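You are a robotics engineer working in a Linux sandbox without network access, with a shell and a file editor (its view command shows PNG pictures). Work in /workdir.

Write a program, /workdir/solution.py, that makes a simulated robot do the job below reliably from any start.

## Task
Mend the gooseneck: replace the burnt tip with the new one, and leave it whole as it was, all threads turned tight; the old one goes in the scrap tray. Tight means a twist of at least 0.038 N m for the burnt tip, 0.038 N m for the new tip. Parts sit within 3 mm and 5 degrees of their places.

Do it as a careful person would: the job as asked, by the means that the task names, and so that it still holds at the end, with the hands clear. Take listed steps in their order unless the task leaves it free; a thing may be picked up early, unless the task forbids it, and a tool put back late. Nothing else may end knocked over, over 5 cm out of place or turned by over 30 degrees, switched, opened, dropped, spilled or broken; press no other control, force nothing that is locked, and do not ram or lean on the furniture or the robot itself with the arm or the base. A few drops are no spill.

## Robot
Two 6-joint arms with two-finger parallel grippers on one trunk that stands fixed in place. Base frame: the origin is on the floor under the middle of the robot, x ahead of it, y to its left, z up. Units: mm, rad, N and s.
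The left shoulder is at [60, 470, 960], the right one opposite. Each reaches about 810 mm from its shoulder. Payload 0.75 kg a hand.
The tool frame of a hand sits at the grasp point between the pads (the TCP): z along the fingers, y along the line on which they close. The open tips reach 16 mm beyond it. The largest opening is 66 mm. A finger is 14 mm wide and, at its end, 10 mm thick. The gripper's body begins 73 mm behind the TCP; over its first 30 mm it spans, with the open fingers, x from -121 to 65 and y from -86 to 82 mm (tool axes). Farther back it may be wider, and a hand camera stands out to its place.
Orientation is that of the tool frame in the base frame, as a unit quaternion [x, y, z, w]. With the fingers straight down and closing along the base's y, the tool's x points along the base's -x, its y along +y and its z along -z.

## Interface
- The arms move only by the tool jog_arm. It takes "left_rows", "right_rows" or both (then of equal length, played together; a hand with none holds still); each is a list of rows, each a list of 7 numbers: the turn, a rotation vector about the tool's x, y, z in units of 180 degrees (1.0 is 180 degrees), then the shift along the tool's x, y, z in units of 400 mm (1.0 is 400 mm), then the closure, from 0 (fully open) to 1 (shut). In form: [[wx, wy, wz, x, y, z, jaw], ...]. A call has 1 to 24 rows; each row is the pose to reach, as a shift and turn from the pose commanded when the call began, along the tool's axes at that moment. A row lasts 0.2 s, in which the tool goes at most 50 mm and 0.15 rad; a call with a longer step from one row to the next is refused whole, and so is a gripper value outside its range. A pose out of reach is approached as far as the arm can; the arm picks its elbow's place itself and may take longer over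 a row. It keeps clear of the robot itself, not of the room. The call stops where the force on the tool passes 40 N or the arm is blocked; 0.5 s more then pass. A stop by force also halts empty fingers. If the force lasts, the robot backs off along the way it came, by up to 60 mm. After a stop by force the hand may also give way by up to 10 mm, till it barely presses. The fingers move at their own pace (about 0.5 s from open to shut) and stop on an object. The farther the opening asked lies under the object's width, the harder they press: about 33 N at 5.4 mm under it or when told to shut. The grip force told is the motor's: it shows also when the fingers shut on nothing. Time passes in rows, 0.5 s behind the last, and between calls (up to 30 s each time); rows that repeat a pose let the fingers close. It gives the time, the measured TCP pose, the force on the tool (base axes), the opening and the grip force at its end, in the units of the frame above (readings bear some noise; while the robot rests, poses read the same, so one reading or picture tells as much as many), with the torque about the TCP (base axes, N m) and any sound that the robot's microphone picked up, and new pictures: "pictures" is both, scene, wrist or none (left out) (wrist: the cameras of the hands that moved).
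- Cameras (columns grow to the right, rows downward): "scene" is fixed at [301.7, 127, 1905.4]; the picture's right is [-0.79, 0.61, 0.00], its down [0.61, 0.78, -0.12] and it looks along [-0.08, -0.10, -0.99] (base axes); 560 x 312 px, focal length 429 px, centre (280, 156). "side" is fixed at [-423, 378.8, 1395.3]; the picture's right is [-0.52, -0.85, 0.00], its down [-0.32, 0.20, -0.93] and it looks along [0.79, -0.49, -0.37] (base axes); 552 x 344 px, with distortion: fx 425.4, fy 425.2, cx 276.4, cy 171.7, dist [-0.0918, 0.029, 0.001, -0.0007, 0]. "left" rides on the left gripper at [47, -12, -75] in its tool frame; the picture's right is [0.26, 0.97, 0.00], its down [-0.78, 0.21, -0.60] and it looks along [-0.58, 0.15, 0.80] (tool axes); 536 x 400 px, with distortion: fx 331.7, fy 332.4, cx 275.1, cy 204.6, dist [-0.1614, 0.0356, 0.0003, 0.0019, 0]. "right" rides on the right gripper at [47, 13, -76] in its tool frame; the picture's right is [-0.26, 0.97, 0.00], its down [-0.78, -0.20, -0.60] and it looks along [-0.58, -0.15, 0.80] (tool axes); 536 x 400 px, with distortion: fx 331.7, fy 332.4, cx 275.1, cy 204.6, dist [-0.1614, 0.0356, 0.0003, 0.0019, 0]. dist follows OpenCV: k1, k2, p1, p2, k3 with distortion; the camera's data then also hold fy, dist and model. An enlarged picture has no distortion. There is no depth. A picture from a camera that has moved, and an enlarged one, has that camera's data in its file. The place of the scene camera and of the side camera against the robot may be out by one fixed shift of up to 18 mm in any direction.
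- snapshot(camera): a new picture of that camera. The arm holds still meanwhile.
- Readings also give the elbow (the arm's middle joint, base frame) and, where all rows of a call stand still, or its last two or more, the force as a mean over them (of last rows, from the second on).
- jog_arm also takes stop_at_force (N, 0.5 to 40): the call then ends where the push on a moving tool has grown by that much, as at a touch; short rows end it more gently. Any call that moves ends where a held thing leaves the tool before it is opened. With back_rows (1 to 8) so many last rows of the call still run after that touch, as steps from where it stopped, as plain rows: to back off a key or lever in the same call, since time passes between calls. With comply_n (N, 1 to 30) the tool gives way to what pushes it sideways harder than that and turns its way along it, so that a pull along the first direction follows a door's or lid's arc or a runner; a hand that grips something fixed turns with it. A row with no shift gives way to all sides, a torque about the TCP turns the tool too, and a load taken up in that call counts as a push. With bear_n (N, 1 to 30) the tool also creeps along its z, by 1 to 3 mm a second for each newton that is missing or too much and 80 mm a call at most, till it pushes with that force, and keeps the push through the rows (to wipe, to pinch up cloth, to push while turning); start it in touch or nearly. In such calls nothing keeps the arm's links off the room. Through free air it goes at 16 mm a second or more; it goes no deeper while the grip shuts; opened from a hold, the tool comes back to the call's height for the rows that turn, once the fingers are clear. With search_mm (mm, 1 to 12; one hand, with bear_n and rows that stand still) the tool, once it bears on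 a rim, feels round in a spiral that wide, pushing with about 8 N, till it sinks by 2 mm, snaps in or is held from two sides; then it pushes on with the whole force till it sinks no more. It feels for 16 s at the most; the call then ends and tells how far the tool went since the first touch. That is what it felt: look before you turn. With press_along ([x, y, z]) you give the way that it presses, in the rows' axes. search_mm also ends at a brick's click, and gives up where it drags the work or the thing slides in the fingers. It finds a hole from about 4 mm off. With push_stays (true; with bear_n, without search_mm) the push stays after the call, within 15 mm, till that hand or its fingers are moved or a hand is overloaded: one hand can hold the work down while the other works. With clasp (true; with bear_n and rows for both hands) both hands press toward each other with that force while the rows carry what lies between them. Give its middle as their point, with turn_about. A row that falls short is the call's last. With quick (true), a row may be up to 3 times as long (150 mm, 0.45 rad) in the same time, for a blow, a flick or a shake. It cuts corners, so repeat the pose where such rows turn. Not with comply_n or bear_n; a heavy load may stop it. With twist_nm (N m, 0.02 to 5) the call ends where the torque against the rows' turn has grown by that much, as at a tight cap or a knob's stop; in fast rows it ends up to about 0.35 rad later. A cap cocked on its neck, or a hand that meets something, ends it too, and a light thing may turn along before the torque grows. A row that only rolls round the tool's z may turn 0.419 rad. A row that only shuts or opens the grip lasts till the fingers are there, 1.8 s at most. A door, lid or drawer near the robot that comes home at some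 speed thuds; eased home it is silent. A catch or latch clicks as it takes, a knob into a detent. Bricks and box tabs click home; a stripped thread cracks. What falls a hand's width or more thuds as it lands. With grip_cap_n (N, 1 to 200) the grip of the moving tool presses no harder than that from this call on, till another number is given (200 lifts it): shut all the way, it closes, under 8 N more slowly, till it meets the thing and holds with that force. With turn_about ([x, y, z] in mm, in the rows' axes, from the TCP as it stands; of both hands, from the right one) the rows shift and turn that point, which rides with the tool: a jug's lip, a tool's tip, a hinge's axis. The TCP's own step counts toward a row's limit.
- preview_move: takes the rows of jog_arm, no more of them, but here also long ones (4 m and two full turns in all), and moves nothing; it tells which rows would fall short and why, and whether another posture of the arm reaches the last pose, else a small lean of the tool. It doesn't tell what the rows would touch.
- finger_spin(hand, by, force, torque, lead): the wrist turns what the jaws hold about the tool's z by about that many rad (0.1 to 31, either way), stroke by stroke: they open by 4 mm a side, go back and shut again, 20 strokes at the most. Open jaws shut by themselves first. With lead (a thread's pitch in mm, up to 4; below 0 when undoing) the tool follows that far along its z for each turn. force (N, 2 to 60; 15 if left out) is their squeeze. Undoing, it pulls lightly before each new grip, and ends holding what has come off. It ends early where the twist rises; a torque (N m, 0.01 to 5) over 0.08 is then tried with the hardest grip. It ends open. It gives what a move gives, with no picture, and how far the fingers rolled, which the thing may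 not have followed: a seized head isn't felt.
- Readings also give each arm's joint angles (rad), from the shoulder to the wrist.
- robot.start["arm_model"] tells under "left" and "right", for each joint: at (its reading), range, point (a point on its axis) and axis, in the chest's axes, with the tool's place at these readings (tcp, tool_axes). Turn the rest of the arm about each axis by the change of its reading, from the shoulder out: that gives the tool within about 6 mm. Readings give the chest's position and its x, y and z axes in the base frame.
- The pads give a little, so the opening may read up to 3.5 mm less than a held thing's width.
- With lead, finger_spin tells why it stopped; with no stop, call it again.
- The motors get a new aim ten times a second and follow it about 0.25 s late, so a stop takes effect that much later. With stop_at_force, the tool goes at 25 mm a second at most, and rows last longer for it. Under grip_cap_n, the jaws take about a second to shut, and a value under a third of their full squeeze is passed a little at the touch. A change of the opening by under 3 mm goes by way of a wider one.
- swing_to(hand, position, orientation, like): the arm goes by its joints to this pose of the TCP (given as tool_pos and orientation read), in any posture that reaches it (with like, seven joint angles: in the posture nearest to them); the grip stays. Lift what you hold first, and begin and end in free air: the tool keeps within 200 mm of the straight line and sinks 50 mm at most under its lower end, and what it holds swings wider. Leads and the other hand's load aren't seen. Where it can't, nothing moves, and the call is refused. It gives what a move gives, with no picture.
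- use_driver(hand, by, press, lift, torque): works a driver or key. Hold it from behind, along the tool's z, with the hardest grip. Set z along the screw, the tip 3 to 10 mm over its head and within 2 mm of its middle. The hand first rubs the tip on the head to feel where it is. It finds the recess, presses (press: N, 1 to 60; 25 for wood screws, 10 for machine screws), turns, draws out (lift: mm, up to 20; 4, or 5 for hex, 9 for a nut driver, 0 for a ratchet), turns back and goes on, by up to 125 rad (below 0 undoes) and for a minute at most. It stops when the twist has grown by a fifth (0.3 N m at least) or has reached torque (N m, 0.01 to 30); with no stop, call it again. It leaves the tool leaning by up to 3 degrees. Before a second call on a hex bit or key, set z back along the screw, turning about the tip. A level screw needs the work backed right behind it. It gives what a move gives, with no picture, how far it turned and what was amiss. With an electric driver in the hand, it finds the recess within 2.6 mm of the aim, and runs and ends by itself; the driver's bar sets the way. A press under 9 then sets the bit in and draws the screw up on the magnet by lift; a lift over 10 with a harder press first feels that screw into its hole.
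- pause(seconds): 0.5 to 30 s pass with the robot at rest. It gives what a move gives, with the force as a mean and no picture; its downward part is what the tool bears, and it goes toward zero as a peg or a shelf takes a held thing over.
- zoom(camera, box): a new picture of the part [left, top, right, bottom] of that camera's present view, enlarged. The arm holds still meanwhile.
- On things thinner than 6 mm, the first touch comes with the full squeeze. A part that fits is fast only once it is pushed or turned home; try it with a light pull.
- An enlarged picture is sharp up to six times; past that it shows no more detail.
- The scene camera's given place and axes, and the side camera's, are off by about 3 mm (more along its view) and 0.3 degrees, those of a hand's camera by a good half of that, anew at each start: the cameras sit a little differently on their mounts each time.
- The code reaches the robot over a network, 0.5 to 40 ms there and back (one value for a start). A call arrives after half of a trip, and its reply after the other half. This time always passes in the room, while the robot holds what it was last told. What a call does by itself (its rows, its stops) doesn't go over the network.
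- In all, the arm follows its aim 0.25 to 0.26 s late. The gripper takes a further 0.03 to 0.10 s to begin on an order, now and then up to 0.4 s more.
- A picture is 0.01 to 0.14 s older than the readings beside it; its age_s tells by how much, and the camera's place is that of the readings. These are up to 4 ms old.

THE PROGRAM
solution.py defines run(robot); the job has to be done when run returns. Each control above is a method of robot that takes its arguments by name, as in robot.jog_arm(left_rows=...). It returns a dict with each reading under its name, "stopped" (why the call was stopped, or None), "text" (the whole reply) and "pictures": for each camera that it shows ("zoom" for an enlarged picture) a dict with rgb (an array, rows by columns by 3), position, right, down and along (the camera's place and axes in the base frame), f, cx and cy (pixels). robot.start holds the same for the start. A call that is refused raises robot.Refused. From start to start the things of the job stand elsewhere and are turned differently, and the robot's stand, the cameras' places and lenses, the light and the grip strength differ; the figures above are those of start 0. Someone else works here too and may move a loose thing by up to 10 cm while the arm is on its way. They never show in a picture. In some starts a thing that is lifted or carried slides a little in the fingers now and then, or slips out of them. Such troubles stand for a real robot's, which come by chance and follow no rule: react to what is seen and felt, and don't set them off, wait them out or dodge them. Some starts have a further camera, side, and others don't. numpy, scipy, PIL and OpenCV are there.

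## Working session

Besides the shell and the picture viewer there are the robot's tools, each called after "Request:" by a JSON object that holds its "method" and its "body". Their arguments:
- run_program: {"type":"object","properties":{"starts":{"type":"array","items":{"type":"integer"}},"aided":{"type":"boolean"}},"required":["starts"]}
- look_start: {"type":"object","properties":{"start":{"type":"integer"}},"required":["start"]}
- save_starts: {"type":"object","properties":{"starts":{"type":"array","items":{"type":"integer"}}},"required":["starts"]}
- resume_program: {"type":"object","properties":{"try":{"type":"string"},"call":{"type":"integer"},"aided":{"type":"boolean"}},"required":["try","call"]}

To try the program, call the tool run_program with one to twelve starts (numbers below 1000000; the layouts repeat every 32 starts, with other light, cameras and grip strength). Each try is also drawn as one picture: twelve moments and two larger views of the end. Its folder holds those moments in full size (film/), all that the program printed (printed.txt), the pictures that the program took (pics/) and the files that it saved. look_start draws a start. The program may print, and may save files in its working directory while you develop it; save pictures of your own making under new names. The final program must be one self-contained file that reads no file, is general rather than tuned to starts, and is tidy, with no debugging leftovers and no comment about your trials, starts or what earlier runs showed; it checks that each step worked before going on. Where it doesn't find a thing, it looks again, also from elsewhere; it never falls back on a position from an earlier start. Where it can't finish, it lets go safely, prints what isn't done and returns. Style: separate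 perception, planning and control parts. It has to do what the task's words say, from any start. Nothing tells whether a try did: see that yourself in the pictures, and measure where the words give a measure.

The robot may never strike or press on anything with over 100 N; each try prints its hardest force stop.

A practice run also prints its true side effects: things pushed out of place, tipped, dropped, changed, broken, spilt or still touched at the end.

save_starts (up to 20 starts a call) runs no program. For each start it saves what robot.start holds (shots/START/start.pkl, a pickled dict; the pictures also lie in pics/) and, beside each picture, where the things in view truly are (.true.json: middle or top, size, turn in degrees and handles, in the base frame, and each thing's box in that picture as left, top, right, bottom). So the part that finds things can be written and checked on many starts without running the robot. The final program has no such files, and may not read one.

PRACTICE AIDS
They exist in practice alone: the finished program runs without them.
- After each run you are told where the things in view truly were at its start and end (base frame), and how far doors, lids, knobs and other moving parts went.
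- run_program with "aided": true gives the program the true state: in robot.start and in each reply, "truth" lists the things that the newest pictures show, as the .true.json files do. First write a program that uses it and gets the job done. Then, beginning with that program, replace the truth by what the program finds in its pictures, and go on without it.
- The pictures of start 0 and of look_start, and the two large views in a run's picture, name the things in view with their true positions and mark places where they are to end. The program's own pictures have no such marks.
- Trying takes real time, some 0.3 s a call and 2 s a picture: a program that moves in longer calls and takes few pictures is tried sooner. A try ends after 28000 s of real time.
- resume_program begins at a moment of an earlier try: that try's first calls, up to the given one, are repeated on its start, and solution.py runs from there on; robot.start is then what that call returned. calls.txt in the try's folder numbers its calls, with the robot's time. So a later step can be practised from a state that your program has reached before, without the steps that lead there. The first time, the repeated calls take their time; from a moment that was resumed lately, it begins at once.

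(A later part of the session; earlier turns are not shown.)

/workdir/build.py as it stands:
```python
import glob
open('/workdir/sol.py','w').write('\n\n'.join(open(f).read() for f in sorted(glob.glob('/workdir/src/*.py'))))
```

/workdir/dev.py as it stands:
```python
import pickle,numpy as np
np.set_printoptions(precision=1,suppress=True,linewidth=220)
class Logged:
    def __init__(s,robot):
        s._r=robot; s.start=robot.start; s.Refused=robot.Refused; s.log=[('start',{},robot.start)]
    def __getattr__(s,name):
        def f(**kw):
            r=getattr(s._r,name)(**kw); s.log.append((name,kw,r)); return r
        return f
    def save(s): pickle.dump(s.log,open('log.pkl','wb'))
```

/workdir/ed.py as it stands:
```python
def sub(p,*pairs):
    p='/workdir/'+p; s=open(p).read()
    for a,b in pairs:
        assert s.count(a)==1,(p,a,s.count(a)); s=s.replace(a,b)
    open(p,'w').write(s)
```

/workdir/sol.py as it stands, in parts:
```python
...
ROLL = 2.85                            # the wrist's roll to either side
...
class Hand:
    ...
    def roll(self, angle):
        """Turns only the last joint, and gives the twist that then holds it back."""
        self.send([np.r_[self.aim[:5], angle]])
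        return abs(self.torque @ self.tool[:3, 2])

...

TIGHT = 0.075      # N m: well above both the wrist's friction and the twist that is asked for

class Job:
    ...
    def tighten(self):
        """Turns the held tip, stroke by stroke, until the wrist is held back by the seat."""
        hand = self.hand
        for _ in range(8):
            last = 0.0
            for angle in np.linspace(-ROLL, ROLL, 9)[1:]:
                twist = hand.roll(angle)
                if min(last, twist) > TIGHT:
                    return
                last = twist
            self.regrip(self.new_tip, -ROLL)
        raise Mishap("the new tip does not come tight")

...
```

```bash
cd /workdir; cat src/m_hand.py; cat t_tight.py; ls runs | tail -30
```

```text
# ======================================================================================================
# Control: one arm with its gripper and camera
# ======================================================================================================

PARKED = np.array([0.0, -0.33, 1.59, 0.0, 1.9, 0.0])
SAG = np.array([0.0, 0.017, 0.008, 0.0, 0.001, 0.0])               # how far a joint hangs beyond its aim
SLACK = np.array([0.0022, 0.014, 0.007, 0.002, 0.0015, 0.0035])    # how far friction lets it trail its aim


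class Hand:
    """Moves one arm through its joint friction and keeps track of where its tool truly is."""

    def __init__(self, robot, side, table):
        self.robot, self.side, self.table = robot, side, table
        self.kin = Kinematics(robot.start, side)
        self.errors = np.zeros(9)      # true minus read: six joint angles, then the base's place
        self.doubt = np.diag(np.array([0.02, 0.02, 0.025, 0.015, 0.045, 0.015, 12, 12, 12]) ** 2)
        self.located = False           # the errors have been measured
        self.adrift = True             # the pose that the robot is commanded to is not known exactly
        self.closure = 0.0
        self.held = self.hold = None   # the part in the fingers and its frame in the tool frame
        self.snapped = False           # something was heard to snap home
        self.last_view = None
        self.read(robot.start)
        self.looked_at, self.aim = self.reading, self.reading - SAG
        self.gains = white_balance(robot.start["pictures"][side])
        view = View(robot.start["pictures"][side])
        self.mount = find_mount(view, inverse(self.kin.forward(self.reading)) @ view.T, self.opening)

    def read(self, reply):
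        self.reading = self.kin.angles(reply[self.side + "_joint angles"])
        self.read_place = np.array(reply[self.side + "_tool_pos"])
        self.opening = reply[self.side + "_gripper_width"]
        self.force = np.array(reply[self.side + "_wrist_force"])
        self.torque = np.array(reply[self.side + "_wrist_torque"])
        self.snapped |= any(sound in str(reply.get("heard")) for sound in ("snap", "click"))
        return reply

    @property
    def q(self):
        return self.reading + self.errors[:6]

    @property
    def tool(self):
        return self.pose_at(self.q)

    @property
    def parked(self):
        return abs(self.reading - PARKED).max() < 0.1

    @property
    def shoulder(self):
        return self.kin.shoulder + self.errors[6:]

    def links(self, q):
        elbow, wrist, tool = self.kin.links(q)
        return elbow + self.errors[6:], wrist + self.errors[6:], moved(tool, self.errors[6:])

    def pose_at(self, q):
        return self.links(q)[2]

    def joints_for(self, T, roll_near=0.0):
        return self.kin.inverse(moved(T, -self.errors[6:]), roll_near)

    # ---- seeing

    def picture(self, picture, sides=(-1, 1)):
        view = View(picture, self.tool @ self.mount, self.gains)
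        for side in sides:
            view.hide(apply(self.tool, finger_sections(self.opening, side).reshape(-1, 3)))
        return view

    def look(self):
        """Takes a picture and, where it shows enough of the table, corrects the tool's pose by it."""
        self.come_to_rest()
        view = self.picture(self.robot.snapshot(camera=self.side)["pictures"][self.side])
        if self.held:
            view.hide(self.held.shape.surface(self.tool @ self.hold), margin=8)
        expected = view.T
        view.aligned = self.located and align_finely(view, self.table)
        if not view.aligned:
            view.T = expected
            view.aligned = align_roughly(view, self.table) and align_finely(view, self.table)
            if self.located and np.linalg.norm(view.eye - expected[:3, 3]) > 0.4 * HOLE_PITCH:
                view.aligned = False
        if view.aligned:
            self.learn(view.T @ inverse(self.mount))
        view.T = self.tool @ self.mount
        self.last_view = view
        return view

    def enlarge(self, point, radius, sides=(-1, 1)):
        """An enlarged picture round a point, taken from the pose of the last look."""
        view = self.last_view
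        half = view.size / view.size[1] * np.clip(radius * view.scale(point), view.size[1] / 12, view.size[1] / 2)
        middle = np.clip(view.project(point), half, view.size - half)
        box = [int(value) for value in np.rint(np.r_[middle - half, middle + half])]
        return self.picture(self.robot.zoom(camera=self.side, box=box)["pictures"]["zoom"], sides)

    def learn(self, seen):
        """Kalman update of the reading errors by a measured tool pose."""
        way = self.reading - self.looked_at
        travel = np.linalg.norm(way[:3]) + 0.3 * np.linalg.norm(way[3:5])
        self.doubt += np.diag(np.r_[np.full(6, 0.002 + 0.006 * travel), np.full(3, 0.2 + travel)] ** 2)
        prior = self.errors
        for _ in range(3):
            H = np.c_[self.kin.jacobian(self.q), np.eye(6, 3)]
            miss = np.r_[seen[:3, 3] - self.tool[:3, 3], turn_of(seen[:3, :3] @ self.tool[:3, :3].T)]
            gain = self.doubt @ H.T @ np.linalg.inv(H @ self.doubt @ H.T + np.diag([0.02] * 3 + [1e-4] * 3) ** 2)
            self.errors = prior + gain @ (miss + H @ (self.errors - prior))
        self.doubt = (np.eye(9) - gain @ H) @ self.doubt
        self.looked_at, self.located = self.reading, True

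    # ---- moving

    def swing(self, aim):
        """Goes to motor aims by an absolute command, after which the commanded pose is known again."""
        T, like = self.kin.forward(aim), np.zeros(7)
        like[self.kin.JOINTS] = aim * self.kin.signs
        self.read(self.robot.swing_to(hand=self.side, position=T[:3, 3].tolist(), like=like.tolist(),
                                      orientation=Rotation.from_matrix(T[:3, :3]).as_quat().tolist()))
        self.aim, self.adrift = aim, False

    def send(self, aims):
        """Plays motor aims as rows; steps too long for a row are split."""
        steps, last = [], self.aim
        for aim in aims:
            step = inverse(self.kin.forward(last)) @ self.kin.forward(aim)
            limit = 0.14 if (aim - last)[:5].any() else 0.4
            count = int(max(np.linalg.norm(step[:3, 3]) / 44, np.linalg.norm(turn_of(step[:3, :3])) / limit,
                            abs(aim - last).max() / 0.4)) + 1
            steps += list(np.linspace(last, aim, count + 1)[1:])
            last = aim
        for batch in np.array_split(steps, -(-len(steps) // 24)):
            start = inverse(self.kin.forward(self.aim))
            rows = [[*(turn_of(T[:3, :3]) / np.pi).tolist(), *(T[:3, 3] / 400).tolist(), self.closure]
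                    for T in (start @ self.kin.forward(aim) for aim in batch)]
            reply = self.read(self.robot.jog_arm(**{self.side + "_rows": rows}))
            self.aim = batch[-1]
            if reply.get("stopped") or "out of reach" in reply["text"] or abs(self.reading - self.aim).max() > 0.2:
                self.aim, self.adrift = self.reading - SAG, True
                raise Mishap(f"the {self.side} arm was stopped: {reply.get('stopped') or 'it fell short'}")
            if self.held and self.opening < self.held.shape.width / 2:
                raise Mishap(f"the {self.held.name} slipped out of the fingers")

    def follow(self, path, rest=True, extra=np.zeros((2, 6))):
        """Leads the joints along a path, aiming ahead of each by its friction and an extra for either way.

        With rest, the aims then go back to where they no longer push.
        """
        anchor, heading, aims = self.q, np.zeros(6), []
        for q in path:
            moving = abs(q - anchor) > 0.0008
            heading, anchor = np.where(moving, np.sign(q - anchor), heading), np.where(moving, q, anchor)
            lead = heading * SLACK + (heading > 0) * extra[0] + (heading < 0) * extra[1]
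            aims.append(q - self.errors[:6] - SAG + lead)
        self.send(aims + ([aims[-1], aims[-1], aims[-1] - lead] if rest else []))
        return heading

    def slide(self, goal, pace=20.0, **options):
        """Moves the tool in a straight line, pace mm a row."""
        start, q, path = self.tool, self.q, []
        spin, shift = turn_of(goal[:3, :3] @ start[:3, :3].T), goal[:3, 3] - start[:3, 3]
        count = int(max(np.linalg.norm(shift) / pace, np.linalg.norm(spin) / 0.1)) + 1
        for share in np.linspace(0, 1, count + 1)[1:]:
            q = self.joints_for(pose(turn(spin * share) @ start[:3, :3], start[:3, 3] + shift * share), q[5])
            path.append(q)
        return self.follow(path, **options)

    def settle(self, goal, sideways=0.6, height=1.0, tries=6):
        """Corrects the tool's place until it is within the tolerances; gives what is left."""
        extra = np.zeros((2, 6))
        for _ in range(tries):
            miss = self.tool[:3, 3] - goal[:3, 3]
            if np.hypot(*miss[:2]) < sideways and abs(miss[2]) < height:
                break
            heading = self.slide(goal, pace=6.0, extra=extra)
            behind = np.clip(self.joints_for(goal, self.q[5]) - self.q, -0.008, 0.008)
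            extra += 0.7 * behind * np.array([heading > 0, heading < 0])
        return self.tool[:3, 3] - goal[:3, 3]

    def roll(self, angle):
        """Turns only the last joint, and gives the twist that then holds it back."""
        self.send([np.r_[self.aim[:5], angle]])
        return abs(self.torque @ self.tool[:3, 2])

    def grip(self, opening):
        self.closure = float(np.clip(1 - opening / FULL_OPENING, 0, 1))
        self.send([self.aim])

    def release(self, play=PLAY):
        """Opens the fingers; the held part rests where it was held."""
        part, self.held = self.held, None
        part.frame, part.resting = self.tool @ self.hold, True
        self.grip(part.span(self.hold) + play)

    def wait(self, seconds):
        self.read(self.robot.pause(seconds=seconds))

    def come_to_rest(self):
        """Waits while the arm still creeps."""
        for _ in range(8):
            before = self.read_place
            self.wait(0.5)
            if np.linalg.norm(self.read_place - before) < 0.25:
                return
import glob,re,sys,numpy as np
for f in sorted(glob.glob('runs/%s/trace.txt'%sys.argv[1])):
    s=open(f).read()
    if '== screw_new' not in s or '== put_nozzle' not in s: continue
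    s=s.split('== screw_new')[1].split('== put_nozzle')[0]; L=[]; strokes=0
    seg=s[s.rfind('free False'):]
    for l in seg.split('\n'):
        if ' roll ' in l:
            v=[tuple(map(float,x.split('/'))) for x in l.split(' roll ')[1].split(' at ')[0].split()]
            if len(v)==1 and v[0][0]<3 and v[0][1]<0.07: continue
            L+=v
    a=np.array(L); m=re.findall(r'neck new tip True \S+ \[([^\]]*)\]',s)
    print(f[5:17],'steps',len(a),'free lag %.0f+-%.1f tq %.3f+-%.3f'%(a[:-4,0].mean(),a[:-4,0].std(),a[:-4,1].mean(),a[:-4,1].std()),'end',' '.join('%d/%.2f'%tuple(x) for x in a[-5:]),'z',m and m[-1].split()[-1])
028_start187
029_start187
029_start199
029_start211
029_start215
030_start256
030_start257
030_start258
030_start259
030_start260
030_start261
030_start262
030_start263
030_start264
030_start265
030_start266
030_start267
031_start263
036_start263
036_start268
036_start269
036_start270
036_start271
036_start272
036_start273
036_start274
036_start275
036_start276
036_start277
036_start278
```

```bash
cd /workdir; python3 t_tight.py '02[2-9]*' | head -80; cat devrun.py
```

```text
022_start100 steps 32 free lag 11+-3.1 tq 0.017+-0.028 end 21/0.13 14/0.02 17/0.06 29/0.15 32/0.22 z 118.4
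022_start102 steps 29 free lag 10+-2.0 tq 0.016+-0.017 end 12/0.02 8/0.06 17/0.07 24/0.12 17/0.10 z 118.2
022_start104 steps 29 free lag 6+-1.9 tq 0.006+-0.017 end 7/0.02 8/0.02 10/0.00 17/0.14 21/0.13 z 118.
022_start106 steps 29 free lag 9+-2.4 tq 0.007+-0.022 end 9/-0.02 10/0.04 15/0.04 24/0.14 17/0.09 z 118.3
022_start112 steps 31 free lag 10+-2.4 tq 0.014+-0.022 end 15/0.04 19/0.05 17/0.05 18/0.08 22/0.12 z 118.2
022_start113 steps 31 free lag 8+-2.5 tq 0.021+-0.025 end 13/0.06 17/0.02 10/0.02 15/0.13 16/0.09 z 118.1
022_start117 steps 30 free lag 10+-3.3 tq 0.006+-0.025 end 11/0.04 10/0.02 11/0.05 23/0.10 17/0.09 z 118.1
022_start118 steps 29 free lag 9+-2.2 tq 0.011+-0.016 end 12/-0.01 8/-0.01 15/0.01 24/0.16 21/0.11 z 118.1
022_start121 steps 29 free lag 9+-2.0 tq 0.006+-0.019 end 5/0.03 10/-0.01 13/0.04 19/0.09 19/0.10 z 118.2
022_start96/ steps 28 free lag 9+-2.0 tq -0.000+-0.019 end 10/0.00 14/0.00 6/0.01 29/0.17 28/0.11 z 118.1
023_start129 steps 29 free lag 8+-2.9 tq 0.004+-0.020 end 9/0.04 14/0.01 11/0.00 24/0.14 24/0.17 z 118.4
023_start131 steps 32 free lag 10+-3.5 tq 0.014+-0.025 end 23/0.09 10/0.05 13/0.01 16/0.08 26/0.11 z 118.1
023_start133 steps 28 free lag 8+-2.4 tq 0.005+-0.024 end 7/0.04 9/0.03 4/0.01 15/0.08 19/0.09 z 118.3
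023_start135 steps 32 free lag 9+-4.3 tq 0.020+-0.030 end 26/0.12 21/0.07 15/0.03 18/0.08 23/0.10 z 118.1
023_start137 steps 29 free lag 6+-2.2 tq 0.004+-0.020 end 7/0.01 10/0.01 10/-0.01 24/0.12 19/0.11 z 118.1
023_start144 steps 31 free lag 9+-1.9 tq 0.010+-0.027 end 10/0.12 16/0.06 14/0.06 13/0.08 23/0.10 z 118.2
023_start157 steps 28 free lag 8+-1.9 tq 0.017+-0.020 end 8/0.01 11/0.02 10/0.00 20/0.14 19/0.09 z 118.4
023_start158 steps 31 free lag 11+-2.6 tq 0.008+-0.023 end 18/0.03 17/0.12 16/0.04 13/0.09 20/0.14 z 118.1
024_start162 steps 32 free lag 8+-3.1 tq 0.016+-0.028 end 16/0.04 7/0.03 17/0.05 22/0.11 28/0.13 z 118.
024_start171 steps 29 free lag 9+-1.9 tq 0.012+-0.024 end 11/0.01 6/0.01 11/0.04 26/0.14 17/0.09 z 118.2
024_start172 steps 29 free lag 8+-1.6 tq -0.001+-0.022 end 11/0.00 6/0.02 11/0.07 26/0.13 28/0.17 z 118.1
024_start173 steps 29 free lag 8+-2.2 tq 0.014+-0.020 end 11/0.00 10/-0.01 13/0.02 23/0.15 23/0.12 z 118.
024_start174 steps 29 free lag 8+-2.1 tq 0.002+-0.024 end 11/-0.01 6/0.01 11/0.00 23/0.16 21/0.08 z 118.1
024_start175 steps 29 free lag 7+-2.5 tq 0.000+-0.021 end 9/0.00 8/0.02 8/0.03 19/0.16 17/0.13 z 118.1
024_start178 steps 34 free lag 10+-4.2 tq 0.015+-0.025 end 17/0.00 13/0.03 20/0.14 23/0.13 32/0.19 z 118.2
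024_start179 steps 31 free lag 10+-2.4 tq 0.020+-0.017 end 11/0.02 23/0.11 19/0.04 18/0.09 18/0.12 z 118.
024_start180 steps 30 free lag 10+-1.9 tq 0.008+-0.017 end 10/0.02 10/0.01 19/0.05 21/0.10 29/0.12 z 118.2
024_start183 steps 29 free lag 9+-2.0 tq -0.003+-0.016 end 7/-0.02 10/0.01 13/0.04 24/0.14 24/0.11 z 118.2
024_start184 steps 30 free lag 8+-2.3 tq 0.001+-0.018 end 10/0.02 10/-0.03 19/0.05 21/0.14 27/0.20 z 118.2
024_start191 steps 32 free lag 9+-3.7 tq 0.013+-0.023 end 21/0.07 14/0.04 17/0.07 20/0.14 24/0.14 z 118.1
025_start186 steps 29 free lag 9+-2.3 tq 0.008+-0.025 end 11/0.01 8/0.03 13/0.06 21/0.10 14/0.09 z 118.1
025_start188 steps 29 free lag 9+-2.3 tq 0.010+-0.022 end 11/0.04 10/0.01 6/0.01 24/0.16 19/0.09 z 118.2
025_start193 steps 29 free lag 9+-3.1 tq 0.006+-0.025 end 12/-0.04 8/-0.02 13/0.04 21/0.13 19/0.11 z 118.2
025_start199 steps 32 free lag 8+-3.7 tq 0.019+-0.032 end 21/0.11 16/0.06 18/0.07 20/0.09 24/0.15 z 118.1
025_start200 steps 33 free lag 8+-4.4 tq 0.011+-0.037 end 19/0.15 17/0.06 10/0.06 15/0.08 12/0.08 z 118.3
025_start205 steps 29 free lag 7+-2.5 tq 0.008+-0.029 end 11/0.00 8/-0.02 10/0.00 26/0.14 21/0.08 z 118.
025_start207 steps 28 free lag 7+-2.7 tq 0.005+-0.020 end 7/0.00 7/0.02 6/0.00 11/0.08 12/0.08 z 118.1
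026_start187 steps 29 free lag 8+-1.9 tq 0.007+-0.021 end 9/0.05 10/0.04 13/0.05 21/0.12 21/0.10 z 118.1
026_start195 steps 36 free lag 11+-5.0 tq 0.008+-0.033 end 15/0.07 23/0.09 24/0.06 32/0.25 22/0.15 z 118.2
026_start197 steps 31 free lag 9+-2.4 tq 0.017+-0.019 end 10/0.06 21/0.09 12/0.05 11/0.09 22/0.09 z 118.4
026_start199 steps 29 free lag 10+-1.9 tq 0.008+-0.020 end 11/0.02 10/0.06 10/0.02 28/0.16 26/0.15 z 118.
026_start205 steps 29 free lag 10+-1.9 tq 0.009+-0.019 end 7/0.02 10/-0.02 13/0.04 21/0.13 21/0.09 z 118.
026_start212 steps 29 free lag 11+-2.6 tq 0.015+-0.018 end 12/0.02 12/0.00 11/0.04 26/0.12 24/0.12 z 118.1
026_start213 steps 29 free lag 10+-2.1 tq 0.006+-0.018 end 5/0.00 8/0.01 13/0.04 21/0.08 16/0.09 z 118.2
026_start215 steps 32 free lag 11+-2.6 tq 0.015+-0.027 end 19/0.09 16/0.05 17/0.04 23/0.12 31/0.21 z 118.
026_start216 steps 29 free lag 9+-2.0 tq 0.003+-0.018 end 4/0.02 10/0.03 18/0.02 24/0.11 17/0.09 z 118.2
026_start218 steps 31 free lag 9+-1.8 tq 0.018+-0.026 end 15/0.07 17/0.08 19/0.03 13/0.08 20/0.14 z 118.2
027_start187 steps 29 free lag 9+-2.1 tq 0.015+-0.025 end 12/0.04 10/0.04 11/0.02 21/0.11 17/0.09 z 118.1
027_start199 steps 29 free lag 9+-2.1 tq 0.006+-0.015 end 9/0.01 8/-0.02 11/0.05 26/0.12 16/0.12 z 118.1
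027_start211 steps 32 free lag 9+-4.1 tq 0.016+-0.025 end 23/0.06 12/0.02 11/0.07 20/0.15 26/0.22 z 118.2
027_start215 steps 29 free lag 8+-2.6 tq 0.002+-0.025 end 11/-0.03 10/0.02 8/0.00 24/0.17 24/0.12 z 118.5
027_start218 steps 32 free lag 9+-3.3 tq 0.016+-0.028 end 21/0.13 14/0.05 11/0.04 15/0.11 23/0.14 z 118.2
027_start222 steps 29 free lag 8+-2.1 tq 0.019+-0.018 end 11/0.04 10/0.00 13/0.07 19/0.08 12/0.10 z 118.3
027_start224 steps 29 free lag 7+-2.7 tq -0.004+-0.025 end 9/0.00 4/0.01 10/0.00 26/0.09 19/0.08 z 118.1
027_start225 steps 32 free lag 8+-3.2 tq 0.010+-0.031 end 19/0.14 16/0.06 11/0.03 18/0.11 24/0.12 z 118.3
027_start227 steps 29 free lag 8+-2.4 tq 0.012+-0.020 end 7/0.02 6/-0.02 10/0.05 24/0.17 21/0.11 z 118.2
027_start229 steps 31 free lag 10+-2.3 tq 0.015+-0.023 end 15/0.07 16/0.08 19/0.06 17/0.11 23/0.16 z 118.1
027_start232 steps 29 free lag 7+-2.1 tq 0.007+-0.023 end 9/0.02 10/0.04 8/-0.01 19/0.13 14/0.09 z 118.2
import sys; sys.path.insert(0,'/workdir')
import sol,pickle,time,traceback,io,cv2
from sol import *
from dev import Logged
np.set_printoptions(precision=1,suppress=True,linewidth=220)
OUT=[]; S={}; CAP=int(open('/workdir/cap.txt').read())
def say(*a): OUT.append('%3d %5.1f '%(len(S['robot'].log)-1,S.get('clock',0))+' '.join(map(str,a)))
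def fr(F): return 'None' if F is None else '%s ax%s'%(F[:3,3]-S.get('G',0),F[:3,2]*57.3)
def wrap(cls,name,after=None,before=None):
    f=getattr(cls,name)
    def g(self,*a,**k):
        b=before(self,*a,**k) if before else None
        r=f(self,*a,**k)
        if after: after(self,r,b,*a,**k)
        return r
    setattr(cls,name,g)
def rd(h,r,b,reply):
    S['clock']=reply['clock']
    if len(S['robot'].log)>CAP: raise KeyboardInterrupt('dev cap')
    if reply.get('heard') or reply.get('stopped'): say('!!',reply.get('heard'),reply.get('stopped'))
wrap(Hand,'read',rd)
def lk(h,v,b):
    d=h.tool[:3,3]-b[:3,3]
    if not v.aligned or np.linalg.norm(d)>0.7: say('look',h.side[0],v.aligned,getattr(v,'quality',(0,0))[:2],d,'z%.0f'%(h.tool[2,3]-h.table.z))
wrap(Hand,'look',lk,lambda h:h.tool)
wrap(Hand,'settle',lambda h,r,b,goal,**k:say('settle',len(S['robot'].log)-b,r,'F',h.force) if len(S['robot'].log)>b else None,lambda h,*a,**k:len(S['robot'].log))
LAG=[]
def rl(h,r,b,a):
    LAG.append('%d/%.2f'%((a-h.reading[5])*1e3,h.torque[2]))
    if abs(a)>2.8 or r>0.07: say('roll',' '.join(LAG),'at',h.tool[:3,3]-S['G'],'F',h.force); LAG.clear()
wrap(Hand,'roll',rl)
wrap(Hand,'release',lambda h,r,b,**k:say('release',b and fr(b.frame),'F',h.force),lambda h,**k:h.held)
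wrap(Handler,'shut_on',lambda s,r,b,h,p:say('shut',p.name,h.opening,'hold',h.hold[:3,3],h.hold[:3,2]*57.3))
wrap(Handler,'pick',None,lambda s,h,p,st:say('pick',h.side,p.name,fr(p.frame),'lean %.0f cost %.1f'%(180-57.3*lean_of(st.tool),st.cost),st.joints))
FIT=[]
def ft(f,r,b,*a):
    FIT.append((r.share,f.views,f.shape,r.frame,f))
wrap(RoundFinder,'fit',ft)
def shot(tag):
    if not FIT: return 0
    q,vs,shape,F,fd=max(FIT,key=lambda x:x[0]); FIT.clear()
    for k,v in enumerate(vs):
        im=v.rgb[...,::-1].astype(np.uint8).copy(); P=shape.outline(F,v.eye)[0]
        for p in v.project(P[v.shows(P)]): cv2.circle(im,(int(p[0]*16),int(p[1]*16)),12,(0,255,0),-1,cv2.LINE_AA,4)
        cv2.imwrite('f%03d_%s%d.jpg'%(len(S['robot'].log)-1,tag,k),im)
    return '%.2f/%.2f'%(q,fd.coloured(F))
wrap(Scout,'check_hold',lambda s,r,b,h:say('hold q',shot('hold'),h.hold[:3,3],h.hold[:3,2]*57.3,'foot',(h.tool@h.hold)[:3,3]-S['G']))
wrap(Scout,'confirm',lambda s,r,b,h,p:say('confirm',r,shot('conf'),p.frame[:3,3]-b[:3,3]),lambda s,h,p:p.frame)
wrap(Scout,'measure',lambda s,r,b,p,m,**k:say('measure',p.name,m-S['G'],r,shot('meas'),r and fr(p.frame)))
def nk(s,r,b,h,p,**k):
    if 'G' not in S: S['G']=np.r_[p.frame[:2,3],s.table.z]; say('G',S['G'],'scene',s.room.gooseneck[:3,3],'table',s.table.z)
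    say('neck',p.name,r,shot('neck'),fr(p.frame))
wrap(Scout,'find_on_neck',nk)
wrap(Scout,'check_tray',lambda s,r,b,v:say('TRAY MOVED',fr(s.room.tray)) if s.room.tray is not b else None,lambda s,v:s.room.tray)
wrap(Scout,'find_tray',lambda s,r,b,*a:say('tray',fr(s.room.tray),'squares',len(s.room.chart.bare_squares),'clutter',len(s.room.chart.clutter)))
wrap(Job,'is_free',lambda j,r,b,f:say('free',r,'%.1f'%(j.hand.tool[2,3]-b[0]),[round(x[2][j.hand.side+'_wrist_force'][2]) for x in S['robot'].log[b[1]:]]),lambda j,f:(j.hand.tool[2,3],len(S['robot'].log)))
wrap(Job,'push',lambda j,r,b,t,f:say('push',j.hand.tool[:3,3]-t[:3,3],j.hand.force,j.hand.snapped))
wrap(Job,'succeeds',None,lambda j,n,st:say('==',st.__name__,'real %.0f'%(time.time()-S['t0'])))
def pr(*a):
    say('PRINT',*a); print(*a)
    if sys.exc_info()[0] and sys.exc_info()[0] not in (Mishap,Trouble): OUT.append(traceback.format_exc()[-900:])
sol.print=pr
def run(robot):
    S.clear(); OUT.clear(); S['robot']=robot=Logged(robot); S['t0']=time.time()
    try: sol.run(robot)
    except BaseException: OUT.append(traceback.format_exc()); print(traceback.format_exc()[-700:])
    say('real %.0f cpu %.0f'%(time.time()-S['t0'],time.process_time()))
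    robot.save(); open('trace.txt','w').write('\n'.join(OUT)+'\n')
# ---- records for offline work on the fitter
REC=[]
def pc(h,v,b,picture,sides=(-1,1)): v.src=dict(picture=picture,tool=h.tool,opening=h.opening,mount=h.mount,sides=sides,T=v.T,gains=h.gains)
wrap(Hand,'picture',pc)
def rec(kind,part,views,**k):
    tr={}
    for n,kw,rep in S['robot'].log[-6:]:
        for t in rep.get('truth') or []: tr[t['name']]=t
    REC.append(dict(kind=kind,part=part.name,views=[v.src for v in views],truth=tr,call=len(S['robot'].log)-1,**k))
LAST=[]
def fi(f,r,b,views,*a):
    if all(hasattr(v,'src') for v in views): LAST.append(views)
wrap(RoundFinder,'__init__',fi)
def recwrap(name,kind,getpart,before):
    def bf(s,*a,**k): LAST.clear(); return before(s,*a,**k)
    def af(s,r,b,*a,**k):
        for vs in LAST: rec(kind,getpart(*a),vs,table=s.table,G=s.room.gooseneck,result=r,**b)
    wrap(Scout,name,af,bf)
recwrap('check_hold','hold',lambda h:h.held,lambda s,h:dict(hold=h.hold))
recwrap('confirm','confirm',lambda h,p:p,lambda s,h,p:dict(frame=p.frame))
recwrap('measure','measure',lambda p,m:p,lambda s,p,m,**k:dict(middle=m))
recwrap('find_on_neck','neck',lambda h,p:p,lambda s,h,p,reach=3,**k:dict(reach=reach))
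_run=run
def run(robot):
    REC.clear(); _run(robot); pickle.dump(REC,open('rec.pkl','wb'))

# ---- test of the recovery code: the harness itself opens the fingers in the middle of a carry
import os,zlib
if os.path.exists('/workdir/drops.flag'):
    _travel=Scout.travel
    def travel(self,hand,joints):
        if 'rng' not in S:
            S['rng']=np.random.default_rng(zlib.crc32(self.robot.start['pictures']['scene']['rgb'].tobytes())); S['carry']=0
            S['when']=set(S['rng'].choice(4,2,replace=False))
        if hand.held and np.linalg.norm(hand.pose_at(joints)[:3,3]-hand.tool[:3,3])>50:
            if not S.get('skip',{}).get(hand.held.name+S['step']):
                S.setdefault('skip',{})[hand.held.name+S['step']]=1; S['carry']+=1
                if S['carry']-1 in S['when']:
                    path=Planner(hand,self.room).route(joints,hand.held.shape.surface(hand.hold,step=8.0))
                    hand.follow(path[:int(S['rng'].integers(len(path)))+1]); part=hand.held
                    say('DROP',part.name,fr(hand.tool@hand.hold)); hand.held=None; hand.grip(part.shape.width+5); hand.held=part; hand.grip(0)
        return _travel(self,hand,joints)
    Scout.travel=travel
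    wrap(Job,'succeeds',None,lambda j,n,st:S.update(step=n))
```

```bash
cd /workdir; ls runs/036_start278; cat runs/036_start278/printed.txt; tail -60 runs/036_start278/calls.txt | cut -c1-200
```

```text
calls.txt
film
film.png
pics
printed.txt
solution.py
The gooseneck is mended.
277 422.1 s jog_arm
278 424.3 s jog_arm
279 425.3 s jog_arm
280 428.4 s jog_arm
281 429.4 s pause
282 429.4 s snapshot
283 430.4 s zoom
284 434.2 s jog_arm
285 435.2 s pause
286 435.2 s snapshot
287 435.8 s zoom
288 437.6 s jog_arm
289 439.9 s jog_arm
290 440.9 s pause
291 440.9 s snapshot
292 441.1 s zoom
293 443.6 s jog_arm
294 444.6 s pause
295 444.6 s snapshot
296 446.1 s jog_arm
297 447.4 s jog_arm
298 448.3 s jog_arm
299 451.4 s jog_arm
300 455.0 s jog_arm
301 456.0 s pause
302 456.0 s snapshot
303 456.1 s zoom
304 458.6 s jog_arm
305 460.7 s jog_arm
306 461.7 s pause
307 461.7 s snapshot
308 461.8 s zoom
309 463.7 s jog_arm
310 465.0 s jog_arm
311 466.3 s jog_arm
312 467.6 s jog_arm
313 469.0 s jog_arm
314 470.3 s jog_arm
315 472.4 s jog_arm
316 473.4 s pause
317 473.5 s snapshot
318 473.6 s zoom
319 476.0 s jog_arm
320 477.1 s jog_arm
321 478.3 s jog_arm
322 479.6 s jog_arm
323 480.5 s jog_arm
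324 483.0 s jog_arm
325 484.0 s jog_arm
326 486.3 s jog_arm
327 487.4 s pause
328 487.4 s snapshot
329 488.2 s zoom
330 492.0 s jog_arm
331 493.0 s pause
332 493.0 s snapshot
333 494.2 s zoom
334 496.9 s pause
335 498.2 s jog_arm
336 503.0 s jog_arm
```

```bash
cd /workdir; python3 - <<'E'
from ed import sub
sub('src/p_job.py',
('''TIGHT = 0.075      # N m: well above both the wrist's friction and the twist that is asked for''',
 '''TIGHT = 0.07       # N m: well above both the wrist's friction and the twist that is asked for'''),
('''        """Turns the held tip, stroke by stroke, until the wrist is held back by the seat."""
        hand = self.hand
        for _ in range(8):
            last = 0.0
            for angle in np.linspace(-ROLL, ROLL, 9)[1:]:
                twist = hand.roll(angle)
                if min(last, twist) > TIGHT:
                    return
                last = twist
''','''        """Turns the held tip, stroke by stroke, until the seat holds the wrist back over several steps."""
        hand, twists = self.hand, np.zeros(4)
        for _ in range(8):
            for angle in np.linspace(-ROLL, ROLL, 9)[1:]:
                twists = np.r_[twists[1:], hand.roll(angle)]
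                if twists.mean() > TIGHT and np.median(twists) > TIGHT:
                    return
'''))
E
python3 build.py; python3 -c "import sol" ; diff sol.py solution.py; cat old/stub.py; ls drops.flag; cp old/stub.py solution.py
```

```text
1920c1920
< TIGHT = 0.07       # N m: well above both the wrist's friction and the twist that is asked for
---
> TIGHT = 0.075      # N m: well above both the wrist's friction and the twist that is asked for
2157,2158c2157,2158
<         """Turns the held tip, stroke by stroke, until the seat holds the wrist back over several steps."""
<         hand, twists = self.hand, np.zeros(4)
---
>         """Turns the held tip, stroke by stroke, until the wrist is held back by the seat."""
>         hand = self.hand
2159a2160
>             last = 0.0
2161,2162c2162,2163
<                 twists = np.r_[twists[1:], hand.roll(angle)]
<                 if twists.mean() > TIGHT and np.median(twists) > TIGHT:
---
>                 twist = hand.roll(angle)
>                 if min(last, twist) > TIGHT:
2163a2165
>                 last = twist
import sys; sys.path.insert(0,'/workdir')
from devrun import runls: cannot access 'drops.flag': No such file or directory
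```

Request:
{"method": "run_program", "body": {"starts": [200,207,222,279,280,281,282,283], "aided": true}}

```text
start 200: the program ran to its end; ended at 504 s after 334 calls; force stops 0; side effects: none; picture: runs/037_start200/film.png
truly, at the start (base frame, mm): new tip middle [347.0, -25.0, 868.0], turned -117.0 degrees; push-on nozzle middle [400.0, 50.0, 975.0], turned -90.0 degrees; scrap top [511.0, 195.0, 854.0], turned -78.0 degrees; scrap tray middle [511.0, 195.0, 862.0], turned -78.0 degrees
truly, at the end (base frame, mm): new tip middle [400.0, 50.0, 986.0], turned 77.0 degrees; push-on nozzle middle [400.0, 50.0, 975.0], turned -90.0 degrees; burnt tip middle [499.0, 189.0, 859.0], turned -117.0 degrees; scrap top [511.0, 195.0, 854.0], turned -78.0 degrees
truly, parts that move: torch trigger slides from 0 (shut) to 3 (open) mm: -0 at the start, -0 to -0 on the way, -0 at the end
Mishap in unscrewing the burnt tip: the fingers missed the burnt tip.
The gooseneck is mended.

start 207: the program ran to its end; ended at 411 s after 285 calls; force stops 0; side effects: none; picture: runs/037_start207/film.png
truly, at the start (base frame, mm): new tip middle [430.0, -173.0, 868.0], turned 29.0 degrees; push-on nozzle middle [350.0, -100.0, 975.0], turned -90.0 degrees; burnt tip middle [350.0, -100.0, 986.0], turned -90.0 degrees; scrap top [423.0, 102.0, 854.0], turned -65.0 degrees; scrap tray middle [423.0, 102.0, 862.0], turned -65.0 degrees; wire brush middle [560.0, -50.0, 870.0], turned -85.0 degrees; steel test strip middle [575.0, 200.0, 853.0], turned -95.0 degrees
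truly, at the end (base frame, mm): new tip middle [350.0, -100.0, 986.0], turned -148.0 degrees; push-on nozzle middle [350.0, -100.0, 975.0], turned -80.0 degrees; burnt tip middle [417.0, 102.0, 859.0], turned -65.0 degrees; scrap top [423.0, 102.0, 854.0], turned -65.0 degrees; steel test strip middle [580.0, 360.0, 853.0], turned -87.0 degrees
truly, parts that move: torch trigger slides from 0 (shut) to 3 (open) mm: -0 at the start, -0 to -0 on the way, -0 at the end
The gooseneck is mended.

start 222: the program ran to its end; ended at 443 s after 320 calls; force stops 0; side effects: none; picture: runs/037_start222/film.png
truly, at the start (base frame, mm): new tip middle [411.0, -222.0, 868.0], turned 168.0 degrees; push-on nozzle middle [350.0, -200.0, 975.0], turned -90.0 degrees; scrap top [441.0, -107.0, 854.0], turned -91.0 degrees; wire brush middle [560.0, -150.0, 870.0], turned -85.0 degrees
truly, at the end (base frame, mm): new tip middle [350.0, -200.0, 986.0], turned -7.0 degrees; push-on nozzle middle [349.0, -200.0, 975.0], turned -90.0 degrees; burnt tip middle [435.0, -114.0, 859.0], turned -47.0 degrees; scrap top [441.0, -107.0, 854.0], turned -91.0 degrees
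truly, parts that move: torch trigger slides from 0 (shut) to 3 (open) mm: -0 at the start, -0 to -0 on the way, -0 at the end
The gooseneck is mended.

start 279: the program ran to its end; ended at 405 s after 284 calls; force stops 0; side effects: none; picture: runs/037_start279/film.png
truly, at the start (base frame, mm): new tip middle [502.0, -200.0, 868.0], turned 13.0 degrees; push-on nozzle middle [400.0, -250.0, 975.0], turned -90.0 degrees; burnt tip middle [400.0, -250.0, 986.0], turned -90.0 degrees; scrap top [365.0, -10.0, 854.0], turned -79.0 degrees
truly, at the end (base frame, mm): new tip middle [400.0, -250.0, 986.0], turned -168.0 degrees; push-on nozzle middle [400.0, -250.0, 975.0], turned -90.0 degrees; burnt tip middle [371.0, -25.0, 859.0], turned 147.0 degrees; scrap top [365.0, -10.0, 854.0], turned -79.0 degrees
truly, parts that move: torch trigger slides from 0 (shut) to 3 (open) mm: -0 at the start, -0 to -0 on the way, -0 at the end
The gooseneck is mended.

start 280: the program ran to its end; ended at 397 s after 282 calls; force stops 0; side effects: none; picture: runs/037_start280/film.png
truly, at the start (base frame, mm): new tip middle [285.0, -172.0, 868.0], turned 179.0 degrees; push-on nozzle middle [350.0, -100.0, 975.0], turned -90.0 degrees; burnt tip middle [350.0, -100.0, 986.0], turned -90.0 degrees; scrap top [396.0, 100.0, 854.0], turned -79.0 degrees; scrap tray middle [396.0, 100.0, 862.0], turned -79.0 degrees; wire brush middle [560.0, -50.0, 870.0], turned -85.0 degrees; steel test strip middle [575.0, 200.0, 853.0], turned -95.0 degrees
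truly, at the end (base frame, mm): new tip middle [350.0, -100.0, 986.0], turned -42.0 degrees; push-on nozzle middle [350.0, -100.0, 975.0], turned -89.0 degrees; burnt tip middle [392.0, 98.0, 859.0], turned -81.0 degrees; scrap top [396.0, 100.0, 854.0], turned -79.0 degrees; steel test strip middle [580.0, 360.0, 853.0], turned -87.0 degrees
truly, parts that move: torch trigger slides from 0 (shut) to 3 (open) mm: -0 at the start, -0 to -0 on the way, -0 at the end
The gooseneck is mended.

start 281: the program ran to its end; ended at 512 s after 352 calls; force stops 0; side effects: none; picture: runs/037_start281/film.png
truly, at the start (base frame, mm): new tip middle [339.0, 89.0, 868.0], turned 155.0 degrees; push-on nozzle middle [350.0, -50.0, 975.0], turned -90.0 degrees; burnt tip middle [350.0, -50.0, 986.0], turned -90.0 degrees; scrap top [446.0, 93.0, 854.0], turned -81.0 degrees; scrap tray middle [446.0, 93.0, 862.0], turned -81.0 degrees; wire brush middle [560.0, 0.0, 870.0], turned -85.0 degrees; steel test strip middle [575.0, 250.0, 853.0], turned -95.0 degrees
truly, at the end (base frame, mm): new tip middle [350.0, -50.0, 986.0], turned -69.0 degrees; push-on nozzle middle [350.0, -50.0, 975.0], turned -90.0 degrees; burnt tip middle [445.0, 89.0, 859.0], turned -13.0 degrees; scrap top [446.0, 93.0, 854.0], turned -81.0 degrees; steel test strip middle [580.0, 410.0, 853.0], turned -87.0 degrees
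truly, parts that move: torch trigger slides from 0 (shut) to 3 (open) mm: -0 at the start, -0 to -0 on the way, -0 at the end
The gooseneck is mended.

start 282: the program ran to its end; ended at 409 s after 293 calls; force stops 0; side effects: none; picture: runs/037_start282/film.png
truly, at the start (base frame, mm): new tip middle [456.0, -95.0, 868.0], turned 47.0 degrees; push-on nozzle middle [350.0, -100.0, 975.0], turned -90.0 degrees; burnt tip middle [350.0, -100.0, 986.0], turned -90.0 degrees; scrap top [420.0, 90.0, 854.0], turned -106.0 degrees; scrap tray middle [420.0, 90.0, 862.0], turned -106.0 degrees; wire brush middle [560.0, -50.0, 870.0], turned -85.0 degrees; steel test strip middle [575.0, 200.0, 853.0], turned -95.0 degrees
truly, at the end (base frame, mm): new tip middle [350.0, -100.0, 986.0], turned -148.0 degrees; push-on nozzle middle [350.0, -100.0, 975.0], turned -89.0 degrees; burnt tip middle [416.0, 82.0, 859.0], turned 7.0 degrees; scrap top [420.0, 90.0, 854.0], turned -106.0 degrees; steel test strip middle [580.0, 360.0, 853.0], turned -87.0 degrees
truly, parts that move: torch trigger slides from 0 (shut) to 3 (open) mm: -0 at the start, -0 to -0 on the way, -0 at the end
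The gooseneck is mended.

start 283: the program ran to its end; ended at 397 s after 279 calls; force stops 0; side effects: none; picture: runs/037_start283/film.png
truly, at the start (base frame, mm): new tip middle [454.0, -182.0, 868.0], turned 81.0 degrees; push-on nozzle middle [400.0, -250.0, 975.0], turned -90.0 degrees; scrap top [397.0, -79.0, 854.0], turned -90.0 degrees; scrap tray middle [397.0, -79.0, 862.0], turned -90.0 degrees
truly, at the end (base frame, mm): new tip middle [400.0, -250.0, 986.0], turned -94.0 degrees; push-on nozzle middle [400.0, -251.0, 975.0], turned -90.0 degrees; burnt tip middle [391.0, -81.0, 859.0], turned -49.0 degrees; scrap top [397.0, -79.0, 854.0], turned -90.0 degrees
truly, parts that move: torch trigger slides from 0 (shut) to 3 (open) mm: -0 at the start, -0 to -0 on the way, -0 at the end
The gooseneck is mended.
```

```bash
cd /workdir; cp sol.py solution.py; python3 t_tight.py '037*'; grep -il crack runs/037*/trace.txt; grep -h '!!' runs/037*/trace.txt | cut -c11- | sort | uniq -c; grep -n -B25 -A14 'PRINT Mishap' runs/037_start200/trace.txt | cut -c1-220
```

```text
037_start200 steps 32 free lag 7+-3.1 tq 0.020+-0.025 end 19/0.10 12/0.10 13/0.03 15/0.04 20/0.13 z 118.3
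037_start207 steps 30 free lag 8+-2.9 tq 0.011+-0.021 end 10/0.00 17/0.02 21/0.09 19/0.09 15/0.08 z 118.1
037_start222 steps 33 free lag 11+-3.3 tq 0.025+-0.028 end 19/0.10 17/0.01 11/0.03 24/0.14 24/0.16 z 118.1
037_start279 steps 30 free lag 10+-2.8 tq 0.012+-0.024 end 10/0.03 13/0.02 23/0.10 19/0.15 20/0.08 z 118.2
037_start280 steps 30 free lag 9+-2.3 tq 0.005+-0.019 end 10/0.00 13/-0.01 19/0.09 21/0.10 17/0.08 z 118.1
037_start281 steps 33 free lag 9+-3.4 tq 0.015+-0.026 end 10/0.05 13/0.02 16/0.08 20/0.10 28/0.14 z 118.2
037_start282 steps 34 free lag 9+-2.9 tq 0.014+-0.028 end 8/0.01 15/0.01 19/0.08 23/0.13 26/0.17 z 118.1
037_start283 steps 31 free lag 9+-2.6 tq 0.005+-0.019 end 8/-0.01 17/0.09 17/0.05 11/0.07 16/0.08 z 118.
      8 !! pop None
      8 !! snap None
9- 28  45.8 measure new tip [-47.7 -74.3  18.1] True 0.81/0.99 [-52.6 -74.9  -0.1] ax[-0.   0.  57.3]
10- 28  45.8 == take_nozzle_off real 84
11- 28  45.8 pick left nozzle [ 0.   0.  92.3] ax[ 0.   0.  57.3] lean 15 cost 1.3 [-0.9  0.5  0.9  0.   1.5 -0.1]
12- 34  73.3 confirm True 0.89/0.86 [0.1 0.2 0. ]
13- 40  81.1 settle 3 [-0.2  0.2  0.4] F [-0.9  0.3 -1.1]
14- 41  82.0 shut nozzle 22.9 hold [ 8.   0.  35.5] [-14.9  -0.  -55.3]
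15- 42  84.8 !! pop None
16- 45  85.8 hold q 0.87/0.77 [ 7.2  0.2 35.2] [-14.8  -0.1 -55.4] foot [ -0.3   0.9 116. ]
17- 50 106.0 look l True (0, 0) [ 1.  -0.2 -0.5] z113
18- 51 106.0 hold q 0.90/0.63 [ 7.2  0.1 35.3] [-14.8  -0.  -55.4] foot [-24.7 175.4  77.5]
19- 54 110.7 look l True (0, 0) [ 0.4 -0.5  0.7] z43
20- 55 110.7 hold q 0.84/0.54 [ 7.2  0.1 35.3] [-14.8  -0.  -55.3] foot [-27.  175.5   6.9]
21- 56 112.7 settle 1 [ 0.   0.6 -0. ] F [ 2.  -1.  -1.3]
22- 58 115.1 release [-26.4 175.2  -0.9] ax[ 0.3 -0.2 57.3] F [ 2.4 -1.  -1. ]
23- 59 117.9 == unscrew_burnt_tip real 189
24- 64 126.2 look l True (0, 0) [-0.8  0.1 -0.2] z190
25- 68 130.2 look l True (0, 0) [-0.2 -0.2  1.3] z154
26- 74 138.7 settle 6 [-1.   0.   0.8] F [-0.2  1.7  0.6]
27- 75 139.6 shut burnt tip 8.9 hold [ 0.6 -0.  30.9] [ -0.1   0.  -57.3]
28- 76 143.1 roll -3/-0.01 at [  0.1   0.4 150.2] F [-4.3  5.3  0.1]
29- 80 147.6 free False -0.1 [0, -2, -7, 2]
30- 81 148.8 release [  0.4  -0.3 119.2] ax[ 0.2 -0.2 57.3] F [-2.5  3.9 -1.7]
31- 82 152.3 roll 4/-0.01 at [  0.6  -0.2 147.1] F [ 7.3 -8.3  3.7]
32- 85 154.4 look l True (0, 0) [-0.1 -0.3 -1.3] z146
33- 89 159.8 settle 4 [ 0.1  0.  -6.9] F [  8.6 -11.3   3.6]
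34: 90 160.7 PRINT Mishap in unscrewing the burnt tip: the fingers missed the burnt tip.
35- 98 172.3 look l True (0, 0) [ 0.4 -0.8  1.3] z236
36-102 178.4 look l True (0, 0) [-0.2  0.7 -0.2] z235
37-103 178.4 neck burnt tip True 0.71/0.95 [  0.1  -0.3 119.6] ax[ 0.3  0.6 57.3]
38-113 194.2 look l True (0, 0) [-0.5 -0.6  1.5] z152
39-116 198.4 settle 3 [ 0.5 -0.   0.9] F [ 4.5 -4.2  3.1]
40-117 199.3 shut burnt tip 8.4 hold [-0.5  0.  27.9] [  0.4  -0.  -57.3]
41-118 202.8 roll -8/0.02 at [ -0.6  -0.7 148.3] F [-4.   4.2  0. ]
42-121 206.1 free False 0.0 [0, -14, -4]
43-122 207.0 release [ -0.5  -0.6 120.5] ax[-0.1 -0.1 57.3] F [-5.5  7.4 -4.1]
44-123 210.7 roll 2/0.01 at [ -0.1  -1.  147.4] F [ 3.6 -4.3  1.1]
45-125 211.8 look l True (0, 0) [ 0.6  0.4 -0.7] z147
46-126 212.8 shut burnt tip 8.8 hold [-0.4  0.  26. ] [  0.2  -0.  -57.3]
47-127 216.5 roll -8/-0.03 at [ -0.1  -0.2 147.8] F [-5.9  6.   0.7]
48-130 219.7 free False -0.1 [0, -7, 0]
```

```bash
cd /workdir; cp sol.py old/sol038.py; cmp sol.py solution.py && echo same
```

```text
same
```

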